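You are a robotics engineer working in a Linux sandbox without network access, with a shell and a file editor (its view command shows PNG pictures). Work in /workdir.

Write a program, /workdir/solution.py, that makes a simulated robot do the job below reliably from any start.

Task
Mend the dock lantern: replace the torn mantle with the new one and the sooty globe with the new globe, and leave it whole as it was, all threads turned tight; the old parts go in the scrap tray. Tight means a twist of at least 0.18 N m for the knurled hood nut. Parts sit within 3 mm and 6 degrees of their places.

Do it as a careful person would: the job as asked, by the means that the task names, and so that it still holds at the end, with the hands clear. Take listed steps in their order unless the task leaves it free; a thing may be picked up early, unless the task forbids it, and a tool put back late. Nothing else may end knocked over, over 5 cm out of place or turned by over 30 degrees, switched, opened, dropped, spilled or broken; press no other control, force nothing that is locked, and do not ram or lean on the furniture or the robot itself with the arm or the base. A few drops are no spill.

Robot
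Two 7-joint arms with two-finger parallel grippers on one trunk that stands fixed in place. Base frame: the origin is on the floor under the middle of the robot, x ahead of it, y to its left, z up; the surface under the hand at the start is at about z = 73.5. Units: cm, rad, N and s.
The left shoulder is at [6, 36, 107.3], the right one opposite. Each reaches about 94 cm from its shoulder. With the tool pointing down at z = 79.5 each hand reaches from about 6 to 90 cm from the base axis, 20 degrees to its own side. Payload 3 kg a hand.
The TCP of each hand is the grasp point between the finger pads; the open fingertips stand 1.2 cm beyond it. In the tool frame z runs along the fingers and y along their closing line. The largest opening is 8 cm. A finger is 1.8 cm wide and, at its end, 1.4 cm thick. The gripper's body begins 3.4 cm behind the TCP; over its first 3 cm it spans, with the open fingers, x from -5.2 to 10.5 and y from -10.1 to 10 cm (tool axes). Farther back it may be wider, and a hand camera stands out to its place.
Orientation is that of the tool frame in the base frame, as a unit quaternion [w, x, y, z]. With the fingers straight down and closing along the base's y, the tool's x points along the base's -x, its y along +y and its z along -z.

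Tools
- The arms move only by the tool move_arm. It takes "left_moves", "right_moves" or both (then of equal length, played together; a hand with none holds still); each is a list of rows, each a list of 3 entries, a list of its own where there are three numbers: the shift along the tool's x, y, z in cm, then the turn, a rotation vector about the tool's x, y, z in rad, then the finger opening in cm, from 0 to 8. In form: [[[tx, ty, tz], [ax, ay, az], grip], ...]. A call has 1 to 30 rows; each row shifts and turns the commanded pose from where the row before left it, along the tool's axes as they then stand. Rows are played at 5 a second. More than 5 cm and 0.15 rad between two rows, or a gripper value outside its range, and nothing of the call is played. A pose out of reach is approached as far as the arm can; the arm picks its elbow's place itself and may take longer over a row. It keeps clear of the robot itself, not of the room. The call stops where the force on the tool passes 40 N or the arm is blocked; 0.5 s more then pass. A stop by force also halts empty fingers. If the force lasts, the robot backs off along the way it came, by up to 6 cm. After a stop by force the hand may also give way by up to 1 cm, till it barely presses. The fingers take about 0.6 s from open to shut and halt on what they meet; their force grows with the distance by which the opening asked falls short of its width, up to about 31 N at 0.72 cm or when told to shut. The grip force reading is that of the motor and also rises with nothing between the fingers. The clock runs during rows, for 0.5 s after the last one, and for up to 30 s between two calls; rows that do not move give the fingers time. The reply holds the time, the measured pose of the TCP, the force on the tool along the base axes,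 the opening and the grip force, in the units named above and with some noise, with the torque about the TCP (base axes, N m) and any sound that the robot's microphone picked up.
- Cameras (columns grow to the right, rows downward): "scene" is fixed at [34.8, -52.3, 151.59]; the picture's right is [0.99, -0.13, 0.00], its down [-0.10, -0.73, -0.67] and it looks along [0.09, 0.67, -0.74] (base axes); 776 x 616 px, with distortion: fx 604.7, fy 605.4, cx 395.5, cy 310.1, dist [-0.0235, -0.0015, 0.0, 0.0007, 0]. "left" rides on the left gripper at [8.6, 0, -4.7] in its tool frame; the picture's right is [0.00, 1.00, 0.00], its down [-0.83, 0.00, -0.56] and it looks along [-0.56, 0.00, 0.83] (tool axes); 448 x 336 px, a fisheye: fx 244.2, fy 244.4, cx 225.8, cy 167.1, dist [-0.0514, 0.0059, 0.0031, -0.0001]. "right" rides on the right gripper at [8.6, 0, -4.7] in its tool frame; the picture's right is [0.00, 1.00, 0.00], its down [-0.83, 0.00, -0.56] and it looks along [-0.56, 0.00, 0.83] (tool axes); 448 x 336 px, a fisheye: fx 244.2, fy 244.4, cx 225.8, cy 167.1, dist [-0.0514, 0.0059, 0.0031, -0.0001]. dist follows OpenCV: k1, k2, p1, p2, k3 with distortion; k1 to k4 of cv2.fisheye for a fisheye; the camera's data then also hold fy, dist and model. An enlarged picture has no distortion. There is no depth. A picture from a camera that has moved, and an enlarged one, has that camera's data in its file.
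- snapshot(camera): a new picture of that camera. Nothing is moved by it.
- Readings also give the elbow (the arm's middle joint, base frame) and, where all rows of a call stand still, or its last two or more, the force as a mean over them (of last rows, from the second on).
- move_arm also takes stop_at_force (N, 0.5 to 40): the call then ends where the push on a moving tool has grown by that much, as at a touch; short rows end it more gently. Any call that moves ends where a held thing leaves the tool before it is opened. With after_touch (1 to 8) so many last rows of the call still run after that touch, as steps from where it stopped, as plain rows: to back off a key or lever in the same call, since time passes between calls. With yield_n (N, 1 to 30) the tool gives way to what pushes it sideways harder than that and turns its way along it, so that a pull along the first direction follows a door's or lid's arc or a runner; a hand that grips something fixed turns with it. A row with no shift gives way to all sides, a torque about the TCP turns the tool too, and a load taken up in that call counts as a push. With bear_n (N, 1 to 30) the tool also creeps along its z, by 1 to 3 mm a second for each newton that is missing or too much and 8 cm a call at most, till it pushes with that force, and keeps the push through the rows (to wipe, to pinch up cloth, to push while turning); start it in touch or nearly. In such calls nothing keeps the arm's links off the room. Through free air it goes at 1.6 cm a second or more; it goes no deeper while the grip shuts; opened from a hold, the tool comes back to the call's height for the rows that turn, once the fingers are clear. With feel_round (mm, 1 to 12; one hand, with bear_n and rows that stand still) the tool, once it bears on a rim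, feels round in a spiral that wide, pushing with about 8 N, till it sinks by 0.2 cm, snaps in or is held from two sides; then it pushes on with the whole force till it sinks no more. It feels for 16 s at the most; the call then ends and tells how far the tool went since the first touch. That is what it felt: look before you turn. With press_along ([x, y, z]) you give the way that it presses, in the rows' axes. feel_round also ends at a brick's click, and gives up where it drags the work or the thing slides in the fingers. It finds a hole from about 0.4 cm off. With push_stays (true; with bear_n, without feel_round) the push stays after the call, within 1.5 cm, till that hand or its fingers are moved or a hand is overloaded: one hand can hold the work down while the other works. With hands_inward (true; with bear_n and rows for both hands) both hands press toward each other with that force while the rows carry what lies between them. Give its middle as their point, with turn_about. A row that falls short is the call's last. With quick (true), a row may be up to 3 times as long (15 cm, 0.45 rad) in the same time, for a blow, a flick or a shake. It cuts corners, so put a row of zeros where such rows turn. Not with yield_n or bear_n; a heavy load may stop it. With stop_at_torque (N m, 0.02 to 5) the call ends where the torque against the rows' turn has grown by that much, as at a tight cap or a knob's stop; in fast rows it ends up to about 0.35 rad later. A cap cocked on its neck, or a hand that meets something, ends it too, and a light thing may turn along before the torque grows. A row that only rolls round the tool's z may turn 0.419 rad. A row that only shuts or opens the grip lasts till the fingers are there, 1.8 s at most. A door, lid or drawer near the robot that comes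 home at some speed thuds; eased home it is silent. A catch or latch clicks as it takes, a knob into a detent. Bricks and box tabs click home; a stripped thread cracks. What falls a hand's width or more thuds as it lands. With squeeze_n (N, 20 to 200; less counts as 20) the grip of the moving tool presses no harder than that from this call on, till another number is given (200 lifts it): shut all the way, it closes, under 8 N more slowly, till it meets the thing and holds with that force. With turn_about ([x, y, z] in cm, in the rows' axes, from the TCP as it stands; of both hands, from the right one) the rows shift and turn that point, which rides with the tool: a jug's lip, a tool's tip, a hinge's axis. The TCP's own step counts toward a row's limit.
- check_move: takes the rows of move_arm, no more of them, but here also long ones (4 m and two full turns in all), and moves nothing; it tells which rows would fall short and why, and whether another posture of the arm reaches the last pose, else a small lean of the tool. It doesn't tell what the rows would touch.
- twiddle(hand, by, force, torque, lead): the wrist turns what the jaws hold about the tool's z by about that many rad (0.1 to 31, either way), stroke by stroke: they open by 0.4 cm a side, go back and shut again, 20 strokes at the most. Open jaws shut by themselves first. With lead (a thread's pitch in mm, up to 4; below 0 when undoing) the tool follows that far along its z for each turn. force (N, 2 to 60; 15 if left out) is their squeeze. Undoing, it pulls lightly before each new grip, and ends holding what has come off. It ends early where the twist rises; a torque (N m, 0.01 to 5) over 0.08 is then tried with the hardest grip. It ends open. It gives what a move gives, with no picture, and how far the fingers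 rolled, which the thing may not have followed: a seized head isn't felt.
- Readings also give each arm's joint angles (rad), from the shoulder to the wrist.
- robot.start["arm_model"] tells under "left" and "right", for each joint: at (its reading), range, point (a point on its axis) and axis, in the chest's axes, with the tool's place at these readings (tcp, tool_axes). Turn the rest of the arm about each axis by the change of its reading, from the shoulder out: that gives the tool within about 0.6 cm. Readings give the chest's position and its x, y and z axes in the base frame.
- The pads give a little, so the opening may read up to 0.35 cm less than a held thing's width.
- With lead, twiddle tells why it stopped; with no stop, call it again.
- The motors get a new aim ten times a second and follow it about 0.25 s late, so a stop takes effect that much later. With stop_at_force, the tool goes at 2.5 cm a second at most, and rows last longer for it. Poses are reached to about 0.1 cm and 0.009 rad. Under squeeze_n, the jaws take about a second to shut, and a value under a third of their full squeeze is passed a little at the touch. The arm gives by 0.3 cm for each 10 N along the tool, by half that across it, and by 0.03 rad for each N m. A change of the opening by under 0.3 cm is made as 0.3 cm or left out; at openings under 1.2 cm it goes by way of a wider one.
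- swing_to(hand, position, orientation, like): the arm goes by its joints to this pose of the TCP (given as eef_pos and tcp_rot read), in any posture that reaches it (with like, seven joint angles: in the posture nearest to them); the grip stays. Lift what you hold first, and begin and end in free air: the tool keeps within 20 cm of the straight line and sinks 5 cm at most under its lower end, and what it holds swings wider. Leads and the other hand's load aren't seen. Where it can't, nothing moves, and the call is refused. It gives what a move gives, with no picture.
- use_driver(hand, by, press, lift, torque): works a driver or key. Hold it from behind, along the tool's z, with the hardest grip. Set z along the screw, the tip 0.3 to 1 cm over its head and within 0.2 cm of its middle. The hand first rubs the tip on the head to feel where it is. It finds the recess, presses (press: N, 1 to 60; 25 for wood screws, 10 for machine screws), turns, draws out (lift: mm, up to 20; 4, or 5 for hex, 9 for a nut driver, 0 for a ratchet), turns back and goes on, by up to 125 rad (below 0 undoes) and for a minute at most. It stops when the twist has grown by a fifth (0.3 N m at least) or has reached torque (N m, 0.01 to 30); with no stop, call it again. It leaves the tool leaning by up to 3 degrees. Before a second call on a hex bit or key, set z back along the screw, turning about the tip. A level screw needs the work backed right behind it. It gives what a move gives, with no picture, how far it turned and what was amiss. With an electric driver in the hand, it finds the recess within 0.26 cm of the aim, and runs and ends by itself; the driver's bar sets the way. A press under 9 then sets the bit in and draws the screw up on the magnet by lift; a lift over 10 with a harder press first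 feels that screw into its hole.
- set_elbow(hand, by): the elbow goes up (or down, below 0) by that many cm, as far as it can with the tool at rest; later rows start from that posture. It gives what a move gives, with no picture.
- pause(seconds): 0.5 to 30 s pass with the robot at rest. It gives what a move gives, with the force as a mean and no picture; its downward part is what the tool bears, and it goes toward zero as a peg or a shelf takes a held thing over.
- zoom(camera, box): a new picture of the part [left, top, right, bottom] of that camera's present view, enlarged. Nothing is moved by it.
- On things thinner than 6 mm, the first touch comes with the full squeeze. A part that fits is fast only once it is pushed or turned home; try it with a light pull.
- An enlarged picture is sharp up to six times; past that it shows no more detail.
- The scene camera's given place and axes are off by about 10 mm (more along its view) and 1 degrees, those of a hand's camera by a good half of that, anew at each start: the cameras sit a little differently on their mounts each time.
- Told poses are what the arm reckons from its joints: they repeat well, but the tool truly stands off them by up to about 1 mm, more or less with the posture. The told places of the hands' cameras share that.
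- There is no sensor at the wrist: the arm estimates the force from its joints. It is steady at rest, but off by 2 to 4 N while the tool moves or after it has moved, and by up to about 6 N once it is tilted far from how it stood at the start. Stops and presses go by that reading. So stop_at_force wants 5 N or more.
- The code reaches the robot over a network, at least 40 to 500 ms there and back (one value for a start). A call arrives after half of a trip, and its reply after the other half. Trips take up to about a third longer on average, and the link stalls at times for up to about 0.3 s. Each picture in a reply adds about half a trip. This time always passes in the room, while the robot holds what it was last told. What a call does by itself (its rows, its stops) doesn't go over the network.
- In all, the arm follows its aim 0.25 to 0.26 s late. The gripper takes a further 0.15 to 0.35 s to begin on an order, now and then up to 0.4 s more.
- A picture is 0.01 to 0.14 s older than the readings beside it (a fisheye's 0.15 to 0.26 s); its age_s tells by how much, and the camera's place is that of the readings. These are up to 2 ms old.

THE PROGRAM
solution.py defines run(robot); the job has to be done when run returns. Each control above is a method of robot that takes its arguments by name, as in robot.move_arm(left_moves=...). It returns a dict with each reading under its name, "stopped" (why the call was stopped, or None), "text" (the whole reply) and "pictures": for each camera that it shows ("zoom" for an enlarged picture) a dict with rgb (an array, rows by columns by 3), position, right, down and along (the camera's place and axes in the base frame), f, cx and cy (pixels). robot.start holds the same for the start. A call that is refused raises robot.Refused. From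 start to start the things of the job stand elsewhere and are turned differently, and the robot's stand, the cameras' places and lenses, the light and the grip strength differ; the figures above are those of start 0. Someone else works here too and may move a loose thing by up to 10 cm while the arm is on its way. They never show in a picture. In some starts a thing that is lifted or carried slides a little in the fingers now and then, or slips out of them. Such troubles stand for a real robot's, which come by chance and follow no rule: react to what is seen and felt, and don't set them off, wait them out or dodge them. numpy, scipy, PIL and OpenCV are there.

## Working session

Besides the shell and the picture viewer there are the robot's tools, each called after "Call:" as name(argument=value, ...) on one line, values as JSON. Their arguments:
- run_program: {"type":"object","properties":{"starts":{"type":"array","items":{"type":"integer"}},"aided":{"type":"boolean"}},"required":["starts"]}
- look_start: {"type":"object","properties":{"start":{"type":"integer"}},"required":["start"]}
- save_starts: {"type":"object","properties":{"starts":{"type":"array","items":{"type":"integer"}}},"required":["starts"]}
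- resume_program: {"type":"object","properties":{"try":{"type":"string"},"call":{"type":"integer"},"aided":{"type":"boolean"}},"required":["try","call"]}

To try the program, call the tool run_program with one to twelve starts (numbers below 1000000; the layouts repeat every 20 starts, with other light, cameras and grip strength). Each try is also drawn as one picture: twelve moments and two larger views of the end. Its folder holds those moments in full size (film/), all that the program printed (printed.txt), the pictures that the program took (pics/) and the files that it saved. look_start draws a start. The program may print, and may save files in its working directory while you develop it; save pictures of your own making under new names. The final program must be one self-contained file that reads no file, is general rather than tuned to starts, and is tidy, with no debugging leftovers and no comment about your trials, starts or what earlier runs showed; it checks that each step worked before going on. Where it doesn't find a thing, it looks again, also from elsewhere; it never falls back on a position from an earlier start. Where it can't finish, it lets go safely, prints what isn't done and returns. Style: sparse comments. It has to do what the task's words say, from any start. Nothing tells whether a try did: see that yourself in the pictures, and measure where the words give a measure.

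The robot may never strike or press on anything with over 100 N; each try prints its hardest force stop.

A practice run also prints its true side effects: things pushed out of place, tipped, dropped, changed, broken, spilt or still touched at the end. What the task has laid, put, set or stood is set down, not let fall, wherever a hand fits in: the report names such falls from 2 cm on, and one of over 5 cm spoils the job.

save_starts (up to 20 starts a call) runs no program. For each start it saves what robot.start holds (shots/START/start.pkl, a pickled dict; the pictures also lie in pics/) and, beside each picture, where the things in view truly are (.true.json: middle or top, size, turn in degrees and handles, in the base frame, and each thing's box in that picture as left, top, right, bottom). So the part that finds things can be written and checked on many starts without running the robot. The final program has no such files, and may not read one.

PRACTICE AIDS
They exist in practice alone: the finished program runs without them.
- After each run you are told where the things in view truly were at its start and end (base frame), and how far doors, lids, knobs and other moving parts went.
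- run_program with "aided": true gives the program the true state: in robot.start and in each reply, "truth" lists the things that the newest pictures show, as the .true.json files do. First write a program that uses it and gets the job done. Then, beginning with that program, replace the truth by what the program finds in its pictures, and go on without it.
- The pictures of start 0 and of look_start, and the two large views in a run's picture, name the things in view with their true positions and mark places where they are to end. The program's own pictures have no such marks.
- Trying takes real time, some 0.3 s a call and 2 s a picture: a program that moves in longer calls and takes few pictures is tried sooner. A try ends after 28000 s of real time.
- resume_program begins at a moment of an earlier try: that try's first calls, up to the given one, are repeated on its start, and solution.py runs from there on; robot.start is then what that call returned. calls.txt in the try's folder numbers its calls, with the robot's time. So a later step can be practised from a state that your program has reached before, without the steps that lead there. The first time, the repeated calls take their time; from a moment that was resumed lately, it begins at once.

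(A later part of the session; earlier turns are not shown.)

View /workdir/tmp/scenes0.png

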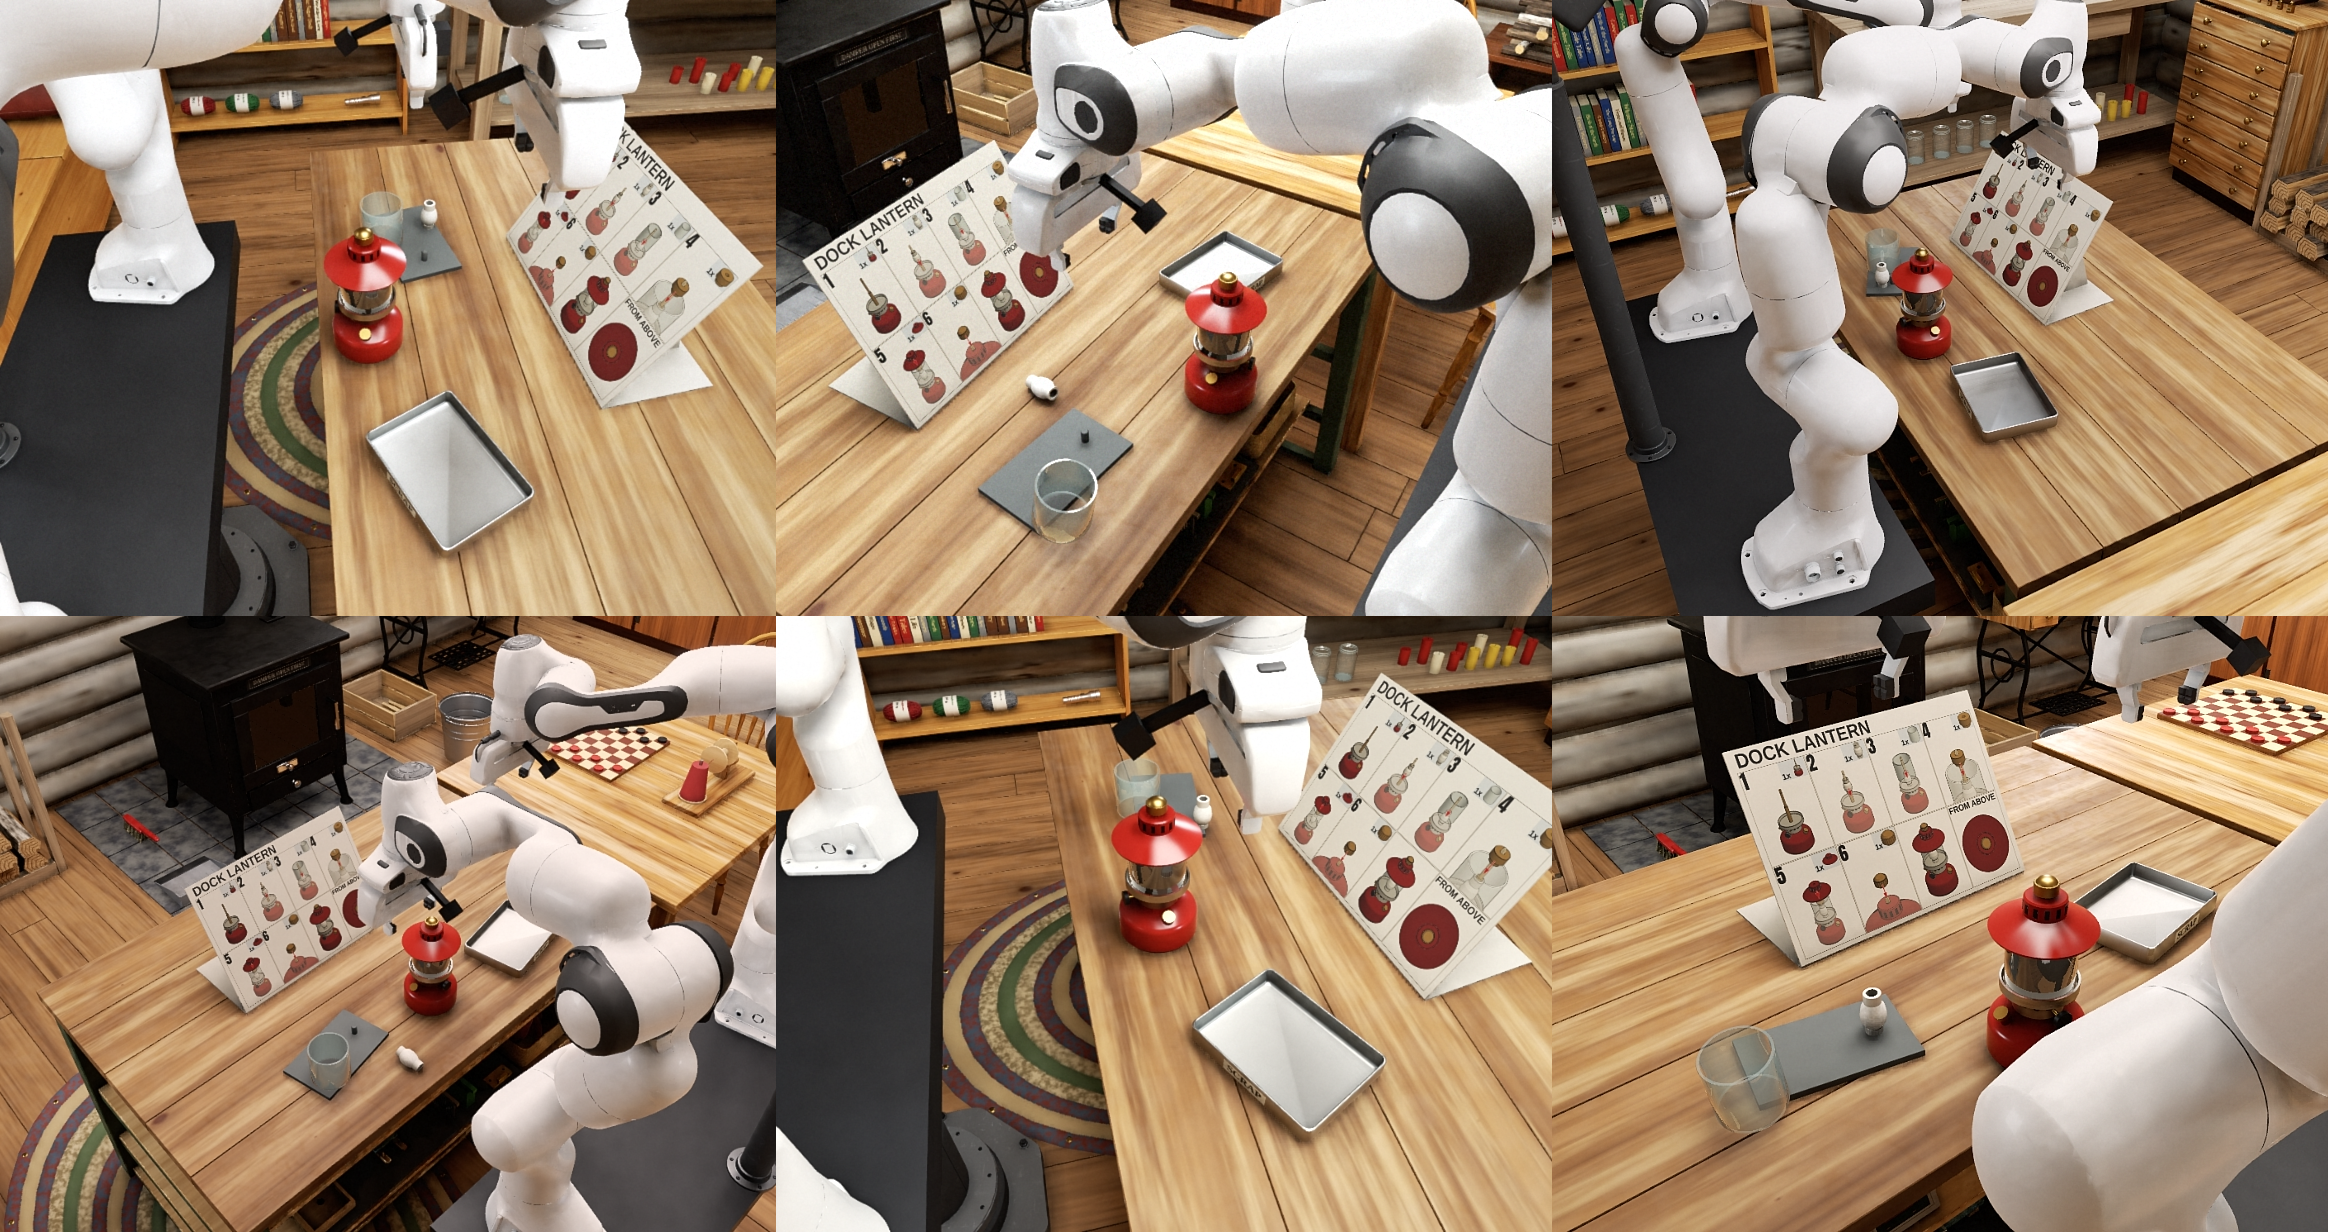

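View /workdir/tmp/scenes6.png

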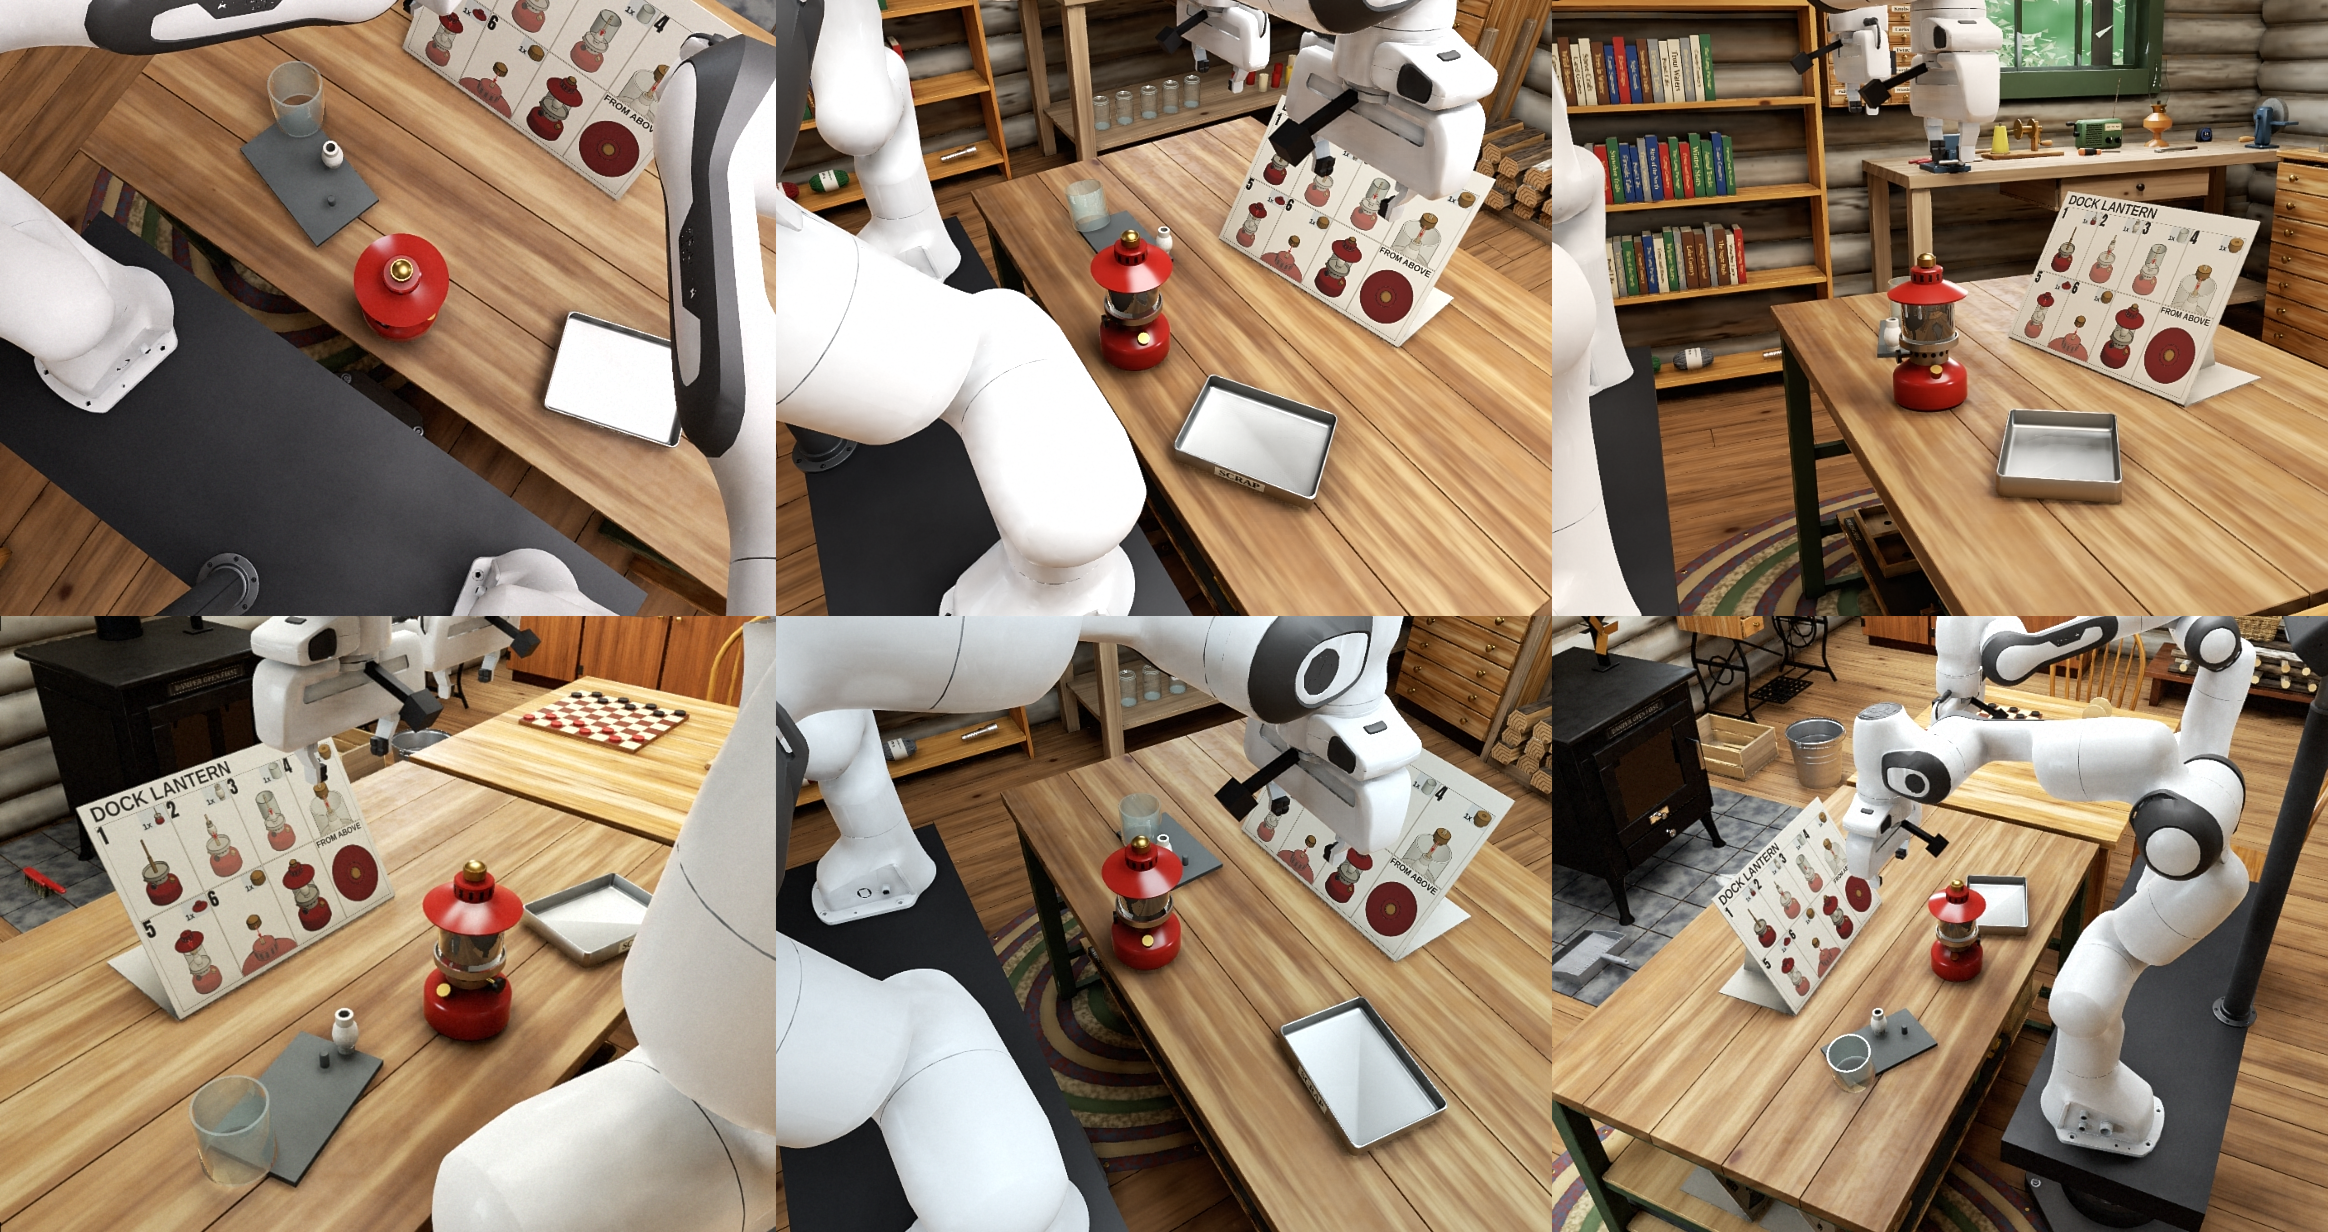

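```bash
cd /workdir; cat > solution.py <<'E'
import numpy as np, json
from PIL import Image
def run(robot):
    s=robot.start
    print([ (t['name'],t.get('box')) for t in s['truth']] if isinstance(s['truth'],list) else s['truth'])
    def z(name,box,cam='scene'):
        r=robot.zoom(camera=cam,box=box)
        p=r['pictures']['zoom']
        print(name,{k:(v if k!='rgb' else v.shape) for k,v in p.items()})
        Image.fromarray(p['rgb']).save(name+'.png')
        return r
    r=z('leaf',[160,65,480,355])
    print(r['text']); print(r.keys())
    z('leafa',[165,110,330,260])
    z('leafb',[310,80,470,230])
    z('leafc',[200,205,360,350])
    z('lant',[390,250,600,460])
    z('board',[130,350,390,530])
E
```

```text
(no output)
```

Call:
run_program(starts=[5], aided=true)

```text
start 5: the program ran to its end; ended at 3 s after 6 calls; force stops 0; side effects: none; picture: runs/002_start5/film.png
truly, at the start (base frame, cm): dock lantern middle [39.1, 12.2, 84.7], turned -100.0 degrees; new mantle middle [52.8, 26.0, 77.2], turned -103.0 degrees; new globe middle [51.4, 43.6, 78.0], turned -179.0 degrees; lantern hood middle [39.1, 12.2, 92.5], turned -100.0 degrees; knurled hood nut middle [39.1, 12.2, 95.7], turned -100.0 degrees; sooty globe middle [39.1, 12.2, 87.2], turned -100.0 degrees; dock scrap top [49.4, -19.7, 73.9], turned -81.0 degrees; scrap tray middle [49.4, -19.7, 75.0], turned -81.0 degrees
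truly, at the end (base frame, cm): dock lantern middle [39.1, 12.2, 84.7], turned -100.0 degrees; new mantle middle [52.8, 26.0, 77.2], turned -103.0 degrees; new globe middle [51.4, 43.6, 78.0], turned -179.0 degrees; lantern hood middle [39.1, 12.2, 92.5], turned -100.0 degrees; knurled hood nut middle [39.1, 12.2, 95.7], turned -100.0 degrees; sooty globe middle [39.1, 12.2, 87.2], turned -100.0 degrees; dock scrap top [49.4, -19.7, 73.9], turned -81.0 degrees; scrap tray middle [49.4, -19.7, 75.0], turned -81.0 degrees
[('dock lantern', None), ('new mantle', None), ('new globe', None), ('lantern hood', None), ('knurled hood nut', None), ('sooty globe', None), ('dock scrap', None), ('scrap tray', None)]
leaf {'position': array([ -9.35,  66.79, 139.56]), 'right': array([-0.6194, -0.7851,  0.    ]), 'down': array([-0.4208,  0.3319, -0.8443]), 'along': array([ 0.6629, -0.5229, -0.5359]), 'f': 1710.6, 'cx': 548.8, 'cy': 520.5, 'age_s': 0.022, 'rgb': (616, 776, 3)}
2.12 times; it has an f, cx and cy of its own
dict_keys(['stopped', 'text', '2.12 times; it has an f, cx and cy of its own', 'truth', 'pictures'])
leafa {'position': array([ -9.35,  66.79, 139.56]), 'right': array([-0.6194, -0.7851,  0.    ]), 'down': array([-0.4208,  0.3319, -0.8443]), 'along': array([ 0.6629, -0.5229, -0.5359]), 'f': 3304.6, 'cx': 995.2, 'cy': 820.2, 'age_s': 0.026, 'rgb': (616, 776, 3)}
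leafb {'position': array([ -9.35,  66.79, 139.56]), 'right': array([-0.6194, -0.7851,  0.    ]), 'down': array([-0.4208,  0.3319, -0.8443]), 'along': array([ 0.6629, -0.5229, -0.5359]), 'f': 3308.3, 'cx': 410.7, 'cy': 943.0, 'age_s': 0.028, 'rgb': (616, 776, 3)}
leafc {'position': array([ -9.35,  66.79, 139.56]), 'right': array([-0.6194, -0.7851,  0.    ]), 'down': array([-0.4208,  0.3319, -0.8443]), 'along': array([ 0.6629, -0.5229, -0.5359]), 'f': 3427.0, 'cx': 878.7, 'cy': 446.1, 'age_s': 0.042, 'rgb': (616, 776, 3)}
lant {'position': array([ -9.35,  66.79, 139.56]), 'right': array([-0.6194, -0.7851,  0.    ]), 'down': array([-0.4208,  0.3319, -0.8443]), 'along': array([ 0.6629, -0.5229, -0.5359]), 'f': 2367.8, 'cx': 95.9, 'cy': 176.1, 'age_s': 0.02, 'rgb': (616, 776, 3)}
board {'position': array([ -9.35,  66.79, 139.56]), 'right': array([-0.6194, -0.7851,  0.    ]), 'down': array([-0.4208,  0.3319, -0.8443]), 'along': array([ 0.6629, -0.5229, -0.5359]), 'f': 2399.7, 'cx': 792.3, 'cy': -79.1, 'age_s': 0.041, 'rgb': (616, 776, 3)}
```

```bash
cd /workdir; ls -R runs/002_start5; cat > tmp/mont.py <<'E'
import sys
from PIL import Image, ImageDraw
out=sys.argv[1]; cols=int(sys.argv[2]); sc=float(sys.argv[3]); fs=sys.argv[4:]
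ims=[Image.open(f).convert('RGB') for f in fs]
ims=[i.resize((int(i.width*sc),int(i.height*sc)),Image.LANCZOS) for i in ims]
w=max(i.width for i in ims); h=max(i.height for i in ims)
W=Image.new('RGB',(w*cols,h*((len(ims)+cols-1)//cols)))
d=ImageDraw.Draw(W)
for k,i in enumerate(ims):
    W.paste(i,(w*(k%cols),h*(k//cols))); d.text((w*(k%cols)+3,h*(k//cols)+3),'/'.join(fs[k].split('/')[-3:]),fill=(0,255,255))
W.save(out)
E
cd runs/002_start5; python3 ../../tmp/mont.py ../../tmp/m.png 3 1 leaf.png leafa.png leafb.png leafc.png lant.png board.png
```

```text
runs/002_start5:
board.png
calls.txt
film
film.png
lant.png
leaf.png
leafa.png
leafb.png
leafc.png
pics
printed.txt
solution.py

runs/002_start5/film:
00_0s.png
01_0s.png
02_0s.png
03_0s.png
04_0s.png
05_0s.png
06_3s.png
07_3s.png
08_3s.png
09_3s.png
10_3s.png
11_3s.png

runs/002_start5/pics:
000_left.json
000_left.png
000_right.json
000_right.png
000_scene.json
000_scene.png
001_zoom.json
001_zoom.png
002_zoom.json
002_zoom.png
003_zoom.json
003_zoom.png
004_zoom.json
004_zoom.png
005_zoom.json
005_zoom.png
006_zoom.json
006_zoom.png
```

View /workdir/tmp/m.png

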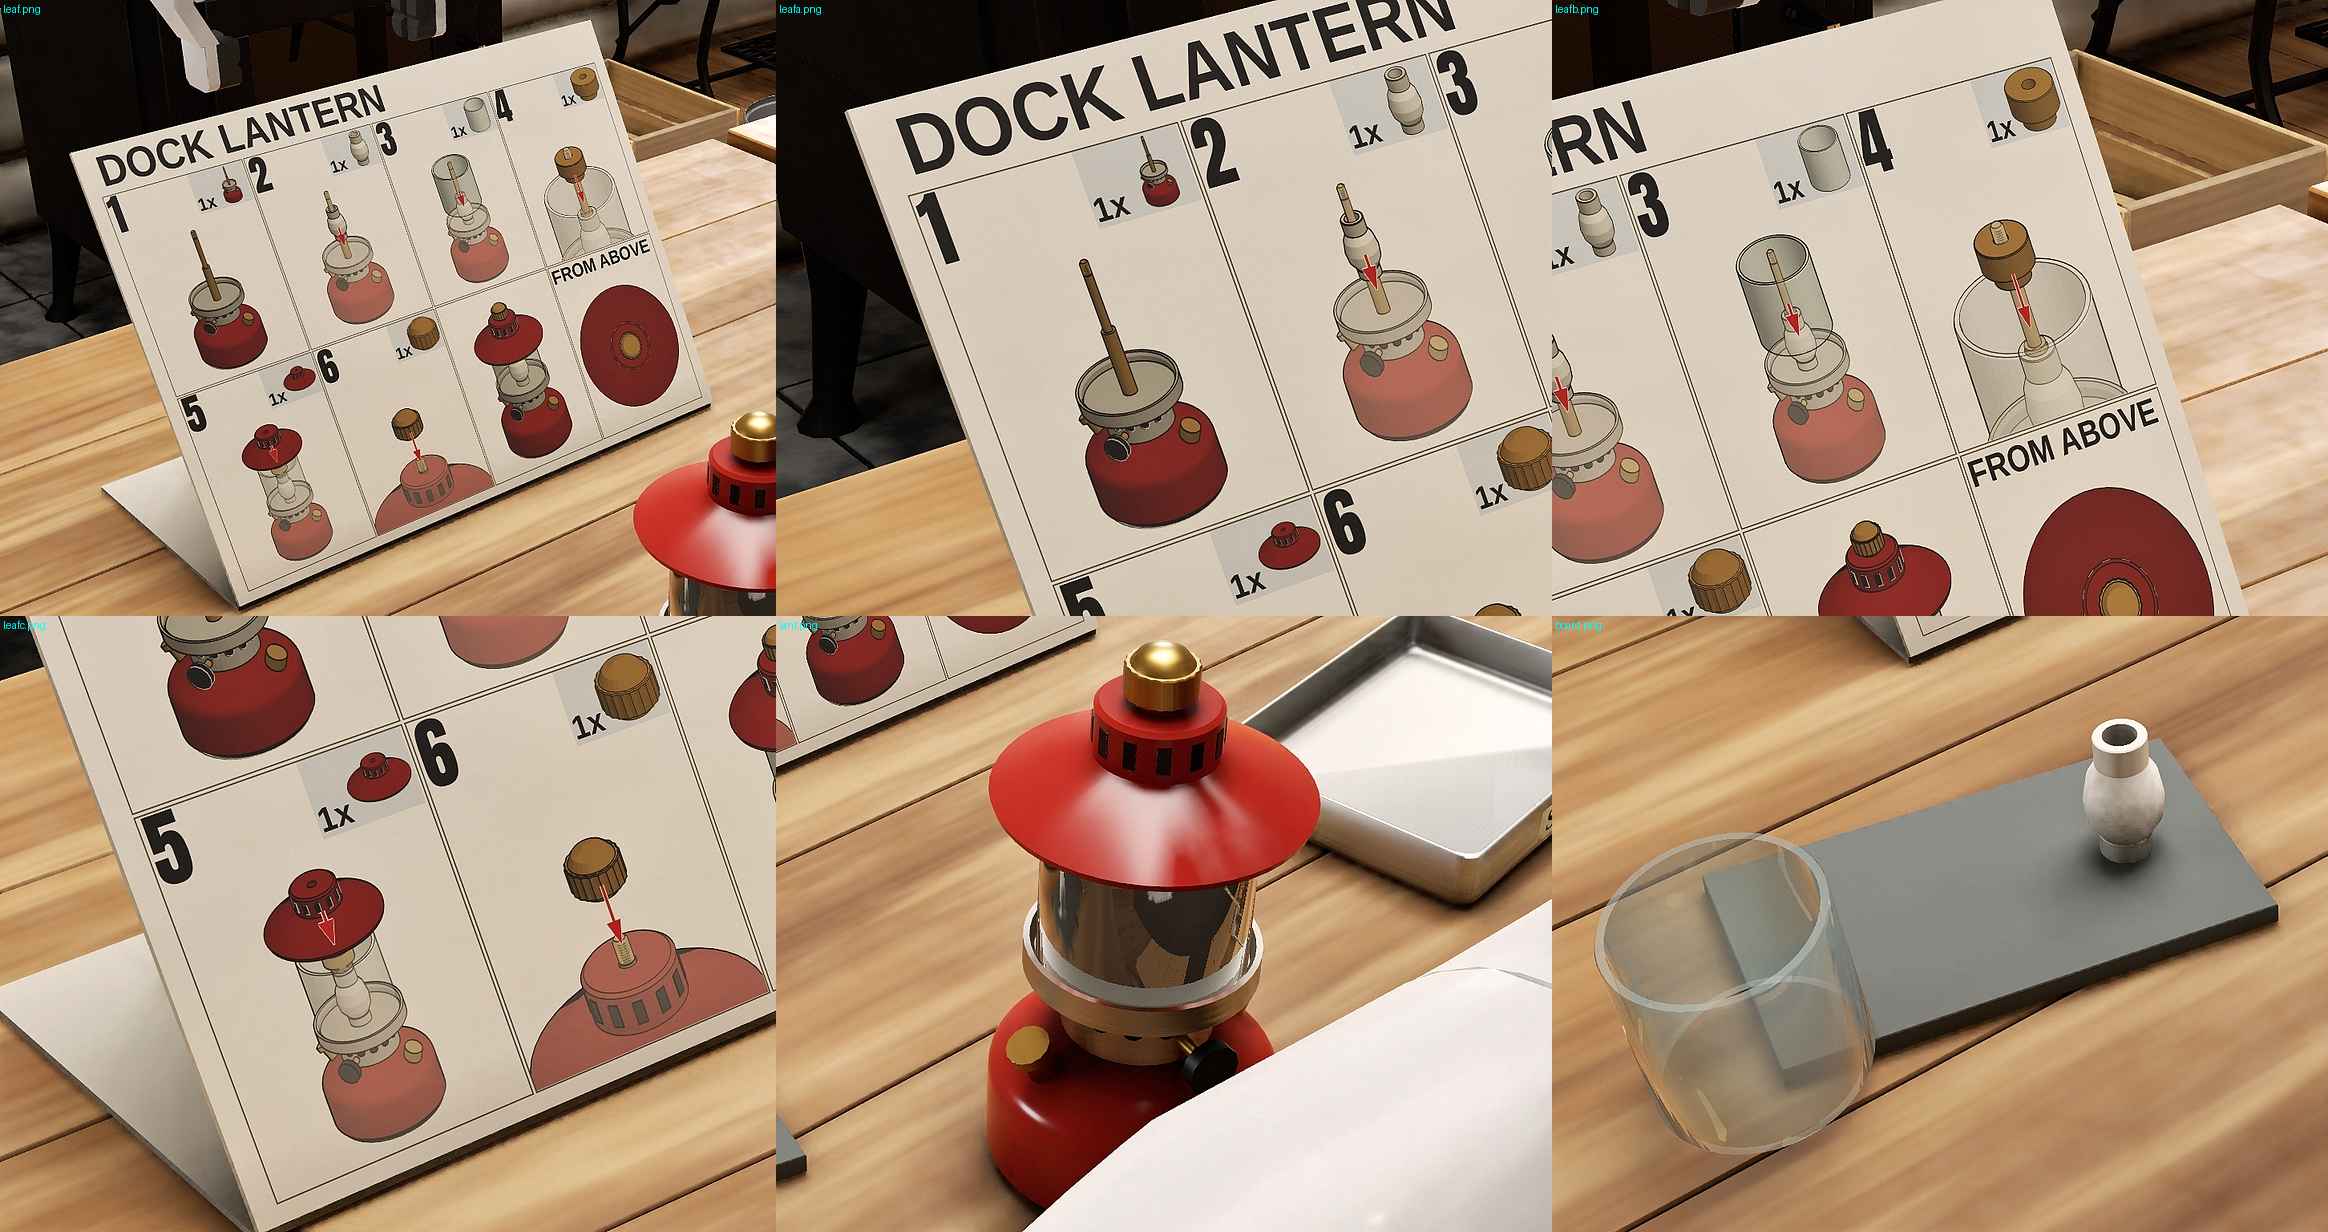

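```bash
cd /workdir; cat > lib0.py <<'E'
import numpy as np, json, pickle
from PIL import Image
from scipy.spatial.transform import Rotation as Rot
def rv(v): return Rot.from_rotvec(v).as_matrix()
def unit(v): v=np.asarray(v,float); return v/np.linalg.norm(v)
def quat(R):
    q=Rot.from_matrix(R).as_quat(); return [float(q[3]),float(q[0]),float(q[1]),float(q[2])]
DOWN=np.diag([-1.,1,-1])
def ori(yaw=0,tilt=0):
    "yaw deg about z; tilt deg: fingers lean forward, camera below if >0"
    return rv([0,0,np.radians(yaw)])@rv([0,-np.radians(tilt),0])@DOWN
class Bot:
    def __init__(s,robot):
        s.r=robot; s.last=dict(robot.start); s.grip={h:min(8,float(s.last.get(h+'_width',8))) for h in('left','right')}; s.log=[]
        s.truth={t['name']:t for t in robot.start.get('truth',[])}
    def upd(s,r):
        s.last.update(r)
        for t in r.get('truth',[]) or []: s.truth[t['name']]=t
        return r
    def pose(s,h):
        q=s.last[h+'_tcp_rot']; return np.array(s.last[h+'_eef_pos'],float),Rot.from_quat([q[1],q[2],q[3],q[0]]).as_matrix()
    def rows(s,h,way,step=4.,turn=.14):
        p,R=s.pose(h); rows=[]
        for P,Q in way:
            P=p if P is None else np.array(P,float); Q=R if Q is None else Q
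            w=Rot.from_matrix(R.T@Q).as_rotvec()
            n=max(1,int(np.ceil(max(np.linalg.norm(P-p)/step,np.linalg.norm(w)/turn))))
            for i in range(n):
                Ri=R@rv(w*i/n)
                rows.append([(Ri.T@(P-p)/n).tolist(),(w/n).tolist(),s.grip[h]])
            p,R=P,Q
        return rows
    def go(s,h,p=None,R=None,grip=None,step=4.,turn=.14,**kw):
        if grip is not None: s.grip[h]=grip
        rows=s.rows(h,[(p,R)],step,turn)
        for i in range(0,len(rows),30):
            r=s.upd(s.r.move_arm(**{h+'_moves':rows[i:i+30]},**kw))
            if r['stopped']: print('STOP',r['stopped']); break
        return r
    def hold(s,h,grip,n=1,**kw):
        s.grip[h]=grip
        return s.upd(s.r.move_arm(**{h+'_moves':[[[0,0,0],[0,0,0],grip]]*n},**kw))
    def show(s,h,tag=''):
        L=s.last; print(tag,L['clock'],h,L[h+'_eef_pos'],L[h+'_tcp_rot'],'F',L[h+'_contact_force'],'T',L[h+'_torque'],'w',L[h+'_width'],L[h+'_finger_force'],'q',L[h+'_joint angles'])
    def keep(s,name,cam,p):
        d=dict(p); d['cam']=cam; d['name']=name
        if cam!='scene': d['tool']=s.pose(cam); d['width']=s.last[cam+'_width']
        d['poses']={h:s.pose(h) for h in('left','right')}; d['truth']=dict(s.truth)
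        Image.fromarray(p['rgb']).save(name+'.png'); pickle.dump(d,open(name+'.pkl','wb')); return d
    def snap(s,cam,name):
        r=s.upd(s.r.snapshot(camera=cam)); return s.keep(name,cam,r['pictures'][cam])
    def zoom(s,cam,box,name):
        r=s.upd(s.r.zoom(camera=cam,box=[int(b) for b in box])); return s.keep(name,cam,r['pictures']['zoom'])
    def scene_at(s,P,size,name):
        c=s.r.start['pictures'].get('scene') or s.scene
        d=np.array(P)-c['position']; z=d@c['along']; u=c['cx']+c['f']*(d@c['right'])/z; v=c['cy']+c['f']*(d@c['down'])/z; h=c['f']*size/z/2
        return s.zoom('scene',[max(0,u-h*1.26),max(0,v-h),min(775,u+h*1.26),min(615,v+h)],name)
E
cat > solution.py <<'E'
import sys; sys.path.insert(0,'/workdir')
from lib0 import *
def run(robot):
    b=Bot(robot); h='right'
    print(b.truth['knurled hood nut'])
    c=np.array(b.truth['knurled hood nut']['centre'])
    r=b.go('left',[45,40,115])
    print(r['text']); print(r.keys(), r['pictures'].keys())
    b.go(h,[c[0],c[1],104],ori(0)); b.show(h)
    b.snap(h,'a0')
    b.zoom(h,[124,50,324,200],'a1')
    b.go(h,[c[0],c[1],95.95],grip=5,step=2); b.show(h)
    b.snap(h,'a2')
    b.scene_at([c[0],c[1],92],28,'a3')
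    r=b.upd(robot.twiddle(hand=h,by=-3.0,force=30,lead=-1.0)); print(r['text'])
    b.scene_at([c[0],c[1],92],28,'a4'); print(b.truth)
    r=b.upd(robot.twiddle(hand=h,by=-25.0,force=30,lead=-1.0)); print(r['text'])
    b.scene_at([c[0],c[1],92],28,'a5'); print(b.truth)
E
```

```text
(no output)
```

Call:
run_program(starts=[4], aided=true)

```text
start 4: the program ran to its end; ended at 93 s after 11 calls; force stops 0; side effects: none; picture: runs/003_start4/film.png
truly, at the start (base frame, cm): dock lantern middle [49.6, 4.2, 84.7], turned -83.0 degrees; new mantle middle [62.7, 26.4, 77.2], turned 35.0 degrees; new globe middle [52.6, 34.3, 78.4], turned 53.0 degrees; lantern hood middle [49.6, 4.2, 92.5], turned -83.0 degrees; knurled hood nut middle [49.6, 4.2, 95.7], turned -83.0 degrees; sooty globe middle [49.6, 4.2, 87.2], turned -83.0 degrees; dock scrap top [60.3, -22.0, 73.9], turned -63.0 degrees; lantern spares board middle [58.0, 34.7, 74.9], turned -98.0 degrees; scrap tray middle [60.3, -22.0, 75.0], turned -63.0 degrees; lantern leaflet middle [88.4, 3.9, 86.8], turned -82.0 degrees
truly, at the end (base frame, cm): dock lantern middle [49.6, 4.2, 84.7], turned -83.0 degrees; new mantle middle [62.7, 26.4, 77.2], turned 35.0 degrees; new globe middle [52.6, 34.3, 78.4], turned 53.0 degrees; lantern hood middle [49.6, 4.2, 92.5], turned -83.0 degrees; knurled hood nut middle [49.6, 4.2, 96.1], turned 0.0 degrees; sooty globe middle [49.6, 4.1, 87.2], turned -83.0 degrees; dock scrap top [60.3, -22.0, 73.9], turned -63.0 degrees; scrap tray middle [60.3, -22.0, 75.0], turned -63.0 degrees; lantern spares board middle [58.0, 34.7, 74.9], turned -98.0 degrees; lantern leaflet middle [88.4, 3.9, 86.8], turned -82.0 degrees
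yaw': -63.0, 'tilt': 0, 'foot_top_z': [73.5, 76.5]}, 'lantern leaflet': {'name': 'lantern leaflet', 'centre': [88.4, 3.9, 86.8], 'size': [42.0, 19.3, 26.5], 'yaw': -82.0, 'tilt': 0, 'foot_top_z': [73.5, 100.0]}}
clock: 92.9
left_eef_pos: [44.99, 40.03, 114.97]
left_tcp_rot: [0.0, 0.001, 1.0, 0.0]
left_contact_force: [0.2, 2.3, 0.0]
left_mean force: [0.2, 2.33, -0.12]
left_torque: [-0.22, -0.07, 0.02]
left_width: 8.0
left_finger_force: 0.1
left_joint angles: [-0.019, -0.527, -0.07, 2.388, -0.037, 1.283, -0.07]
left_elbow: [-2.78, 36.41, 138.7]
right_eef_pos: [49.53, 4.21, 96.42]
right_tcp_rot: [-0.005, 0.752, 0.659, -0.001]
right_contact_force: [-0.6, 0.0, 1.0]
right_mean force: [-0.48, -0.06, 1.1]
right_torque: [-0.02, -0.24, 0.08]
right_width: 4.2
right_finger_force: 0.0
right_joint angles: [-0.105, 0.401, 0.906, 2.007, -0.387, 0.918, -3.578]
right_elbow: [23.61, -31.29, 134.4]
chest position: [-0.0, 0.01, 107.31]
chest axes: [[1.0, 0.0, 0.0], [0.0, 1.0, 0.0], [0.0, 0.0, 1.0]]
fingers rolled: -17.279
strokes: 7
{'dock lantern': {'name': 'dock lantern', 'centre': [49.6, 4.2, 84.7], 'size': [11.7, 11.6, 22.4], 'yaw': -83.0, 'tilt': 0, 'foot_top_z': [73.5, 95.9]}, 'new mantle': {'name': 'new mantle', 'centre': [62.7, 26.4, 77.2], 'size': [3.3, 3.3, 5.7], 'yaw': 35.0, 'tilt': 0, 'foot_top_z': [74.4, 80.1]}, 'new globe': {'name': 'new globe', 'centre': [52.6, 34.3, 78.4], 'size': [8.2, 8.2, 8.0], 'yaw': 53.0, 'tilt': 0, 'foot_top_z': [74.4, 82.4]}, 'lantern hood': {'name': 'lantern hood', 'centre': [49.6, 4.2, 92.5], 'size': [12.2, 12.2, 4.2], 'yaw': -83.0, 'tilt': 0, 'foot_top_z': [90.4, 94.6]}, 'knurled hood nut': {'name': 'knurled hood nut', 'centre': [49.6, 4.2, 96.1], 'size': [2.8, 2.8, 2.2], 'yaw': 0.0, 'tilt': 0, 'foot_top_z': [95.0, 97.2]}, 'sooty globe': {'name': 'sooty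 globe', 'centre': [49.6, 4.1, 87.2], 'size': [8.2, 8.2, 8.0], 'yaw': -83.0, 'tilt': 0, 'foot_top_z': [83.2, 91.2]}, 'dock scrap': {'name': 'dock scrap', 'top': [60.3, -22.0, 73.9], 'size': [19.4, 14.4], 'yaw': -63.0}, 'lantern spares board': {'name': 'lantern spares board', 'centre': [58.0, 34.7, 74.9], 'size': [20.0, 12.0, 2.9], 'yaw': -98.0, 'tilt': 0, 'foot_top_z': [73.5, 76.4]}, 'scrap tray': {'name': 'scrap tray', 'centre': [60.3, -22.0, 75.0], 'size': [20.0, 15.0, 3.0], 'yaw': -63.0, 'tilt': 0, 'foot_top_z': [73.5, 76.5]}, 'lantern leaflet': {'name': 'lantern leaflet', 'centre': [88.4, 3.9, 86.8], 'size': [42.0, 19.3, 26.5], 'yaw': -82.0, 'tilt': 0, 'foot_top_z': [73.5, 100.0]}}
```

```bash
cd /workdir/runs/003_start4; cut -c1-260 printed.txt | grep -v "^left_\|^chest" | head -50; cat calls.txt | cut -c1-150;  python3 ../../tmp/mont.py ../../tmp/m.png 3 0.7 a0.png a1.png a2.png a3.png a4.png a5.png
```

```text
{'name': 'knurled hood nut', 'centre': [49.6, 4.2, 95.7], 'size': [2.8, 2.8, 2.2], 'yaw': -83.0, 'tilt': 0, 'foot_top_z': [94.6, 96.8]}
clock: 1.8
right_eef_pos: [52.87, -15.17, 109.92]
right_tcp_rot: [-0.001, 0.0, 1.0, 0.0]
right_contact_force: [-0.1, 0.1, 0.6]
right_torque: [-0.11, -0.09, -0.04]
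right_width: 8.0
right_finger_force: 0.1
right_joint angles: [0.314, -0.126, 0.101, 2.14, 0.014, 1.127, 0.407]
right_elbow: [9.7, -33.91, 139.71]
left joints allow a turn about the tool's z of: [4.538, -3.142]
dict_keys(['stopped', 'text', 'clock', 'left_eef_pos', 'left_tcp_rot', 'left_contact_force', 'left_torque', 'left_width', 'left_finger_force', 'left_joint angles', 'left_elbow', 'right_eef_pos', 'right_tcp_rot', 'right_contact_force', 'right_torque', 'right_wi
 3.7 right [49.58, 4.25, 103.94] [0.0, 0.0, 1.0, -0.002] F [0.2, -0.6, 0.8] T [0.17, -0.08, 0.13] w 8.0 0.0 q [0.483, 0.171, 0.276, 1.939, -0.056, 1.042, 0.785]
 5.8 right [49.64, 4.23, 95.94] [-0.001, 0.0, 1.0, 0.0] F [-0.9, 0.4, 1.5] T [-0.11, -0.09, -0.02] w 5.0 0.1 q [0.49, 0.272, 0.265, 2.023, -0.093, 0.859, 0.808]
clock: 17.7
right_eef_pos: [49.47, 4.21, 96.05]
right_tcp_rot: [0.0, 0.998, -0.07, 0.0]
right_contact_force: [0.2, -0.3, 1.3]
right_mean force: [0.21, -0.28, 1.35]
right_torque: [-0.04, 0.05, -0.01]
right_width: 4.2
right_finger_force: 0.1
right_joint angles: [0.127, 0.321, 0.651, 2.023, -0.253, 0.876, -2.084]
right_elbow: [21.39, -28.99, 135.19]
fingers rolled: -3.002
strokes: 2
{'dock lantern': {'name': 'dock lantern', 'centre': [49.6, 4.2, 84.7], 'size': [11.7, 11.6, 22.4], 'yaw': -83.0, 'tilt': 0, 'foot_top_z': [73.5, 95.9]}, 'new mantle': {'name': 'new mantle', 'centre': [62.7, 26.4, 77.2], 'size': [3.3, 3.3, 5.7], 'yaw': 35.0, 't
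clock: 92.9
right_eef_pos: [49.53, 4.21, 96.42]
right_tcp_rot: [-0.005, 0.752, 0.659, -0.001]
right_contact_force: [-0.6, 0.0, 1.0]
right_mean force: [-0.48, -0.06, 1.1]
right_torque: [-0.02, -0.24, 0.08]
right_width: 4.2
right_finger_force: 0.0
right_joint angles: [-0.105, 0.401, 0.906, 2.007, -0.387, 0.918, -3.578]
right_elbow: [23.61, -31.29, 134.4]
fingers rolled: -17.279
strokes: 7
{'dock lantern': {'name': 'dock lantern', 'centre': [49.6, 4.2, 84.7], 'size': [11.7, 11.6, 22.4], 'yaw': -83.0, 'tilt': 0, 'foot_top_z': [73.5, 95.9]}, 'new mantle': {'name': 'new mantle', 'centre': [62.7, 26.4, 77.2], 'size': [3.3, 3.3, 5.7], 'yaw': 35.0, 't
1 1.8 s move_arm
2 3.7 s move_arm
3 3.9 s snapshot
4 4.2 s zoom
5 5.8 s move_arm
6 6.0 s snapshot
7 6.3 s zoom
8 17.7 s twiddle
9 17.8 s zoom
10 92.9 s twiddle
11 93.0 s zoom
```

View /workdir/tmp/m.png

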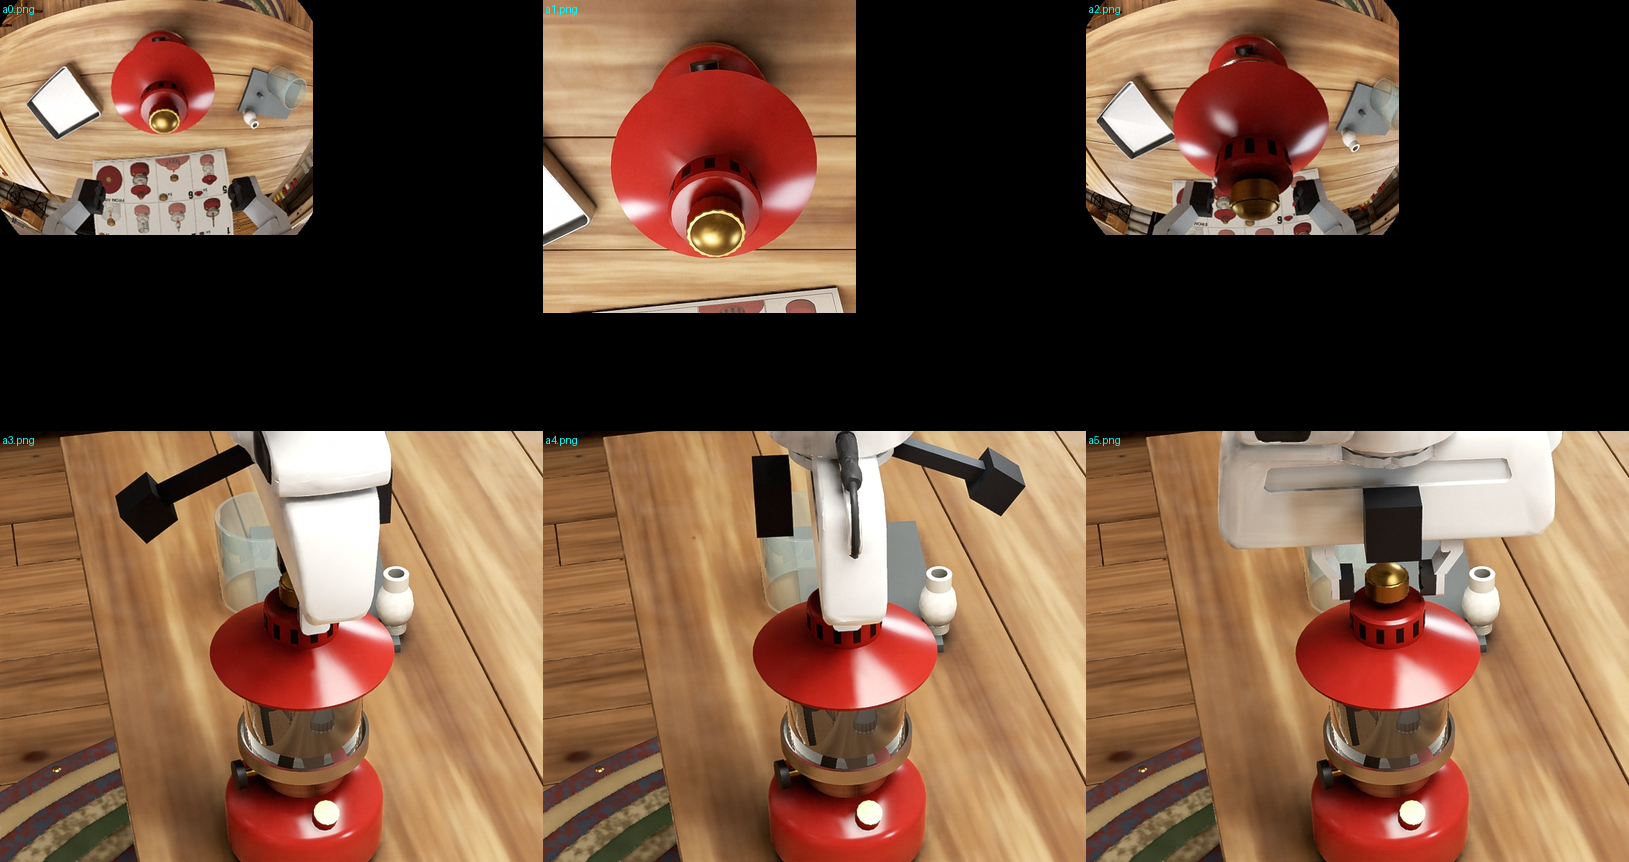

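```bash
cd /workdir; cat >> lib0.py <<'E'
def brief(r):
    print('  |',' ; '.join(l for l in r['text'].split('\n') if not l.startswith(('left_','right_','chest'))), '| stopped',r['stopped'])
def tr(b,*names):
    for n,t in b.truth.items():
        if any(k in n for k in names): print('   T',n,t.get('centre'),t['size'],t['yaw'],t.get('tilt'),t.get('foot_top_z'))
E
cat > solution.py <<'E'
import sys; sys.path.insert(0,'/workdir')
from lib0 import *
def run(robot):
    b=Bot(robot); h='right'
    print(robot.start.keys())
    b.scene=robot.snapshot(camera='scene')['pictures']['scene']
    robot.start.setdefault('pictures',{})['scene']=b.scene
    c=[49.6,4.2]
    for i in range(5):
        r=b.upd(robot.twiddle(hand=h,by=-12.0,force=20,lead=-1.25)); brief(r); b.show(h)
        b.scene_at([c[0],c[1],95],14,'b%d'%i); tr(b,'nut','dock lantern')
        if b.last[h+'_width']<3.3: break
E
```

```text
(no output)
```

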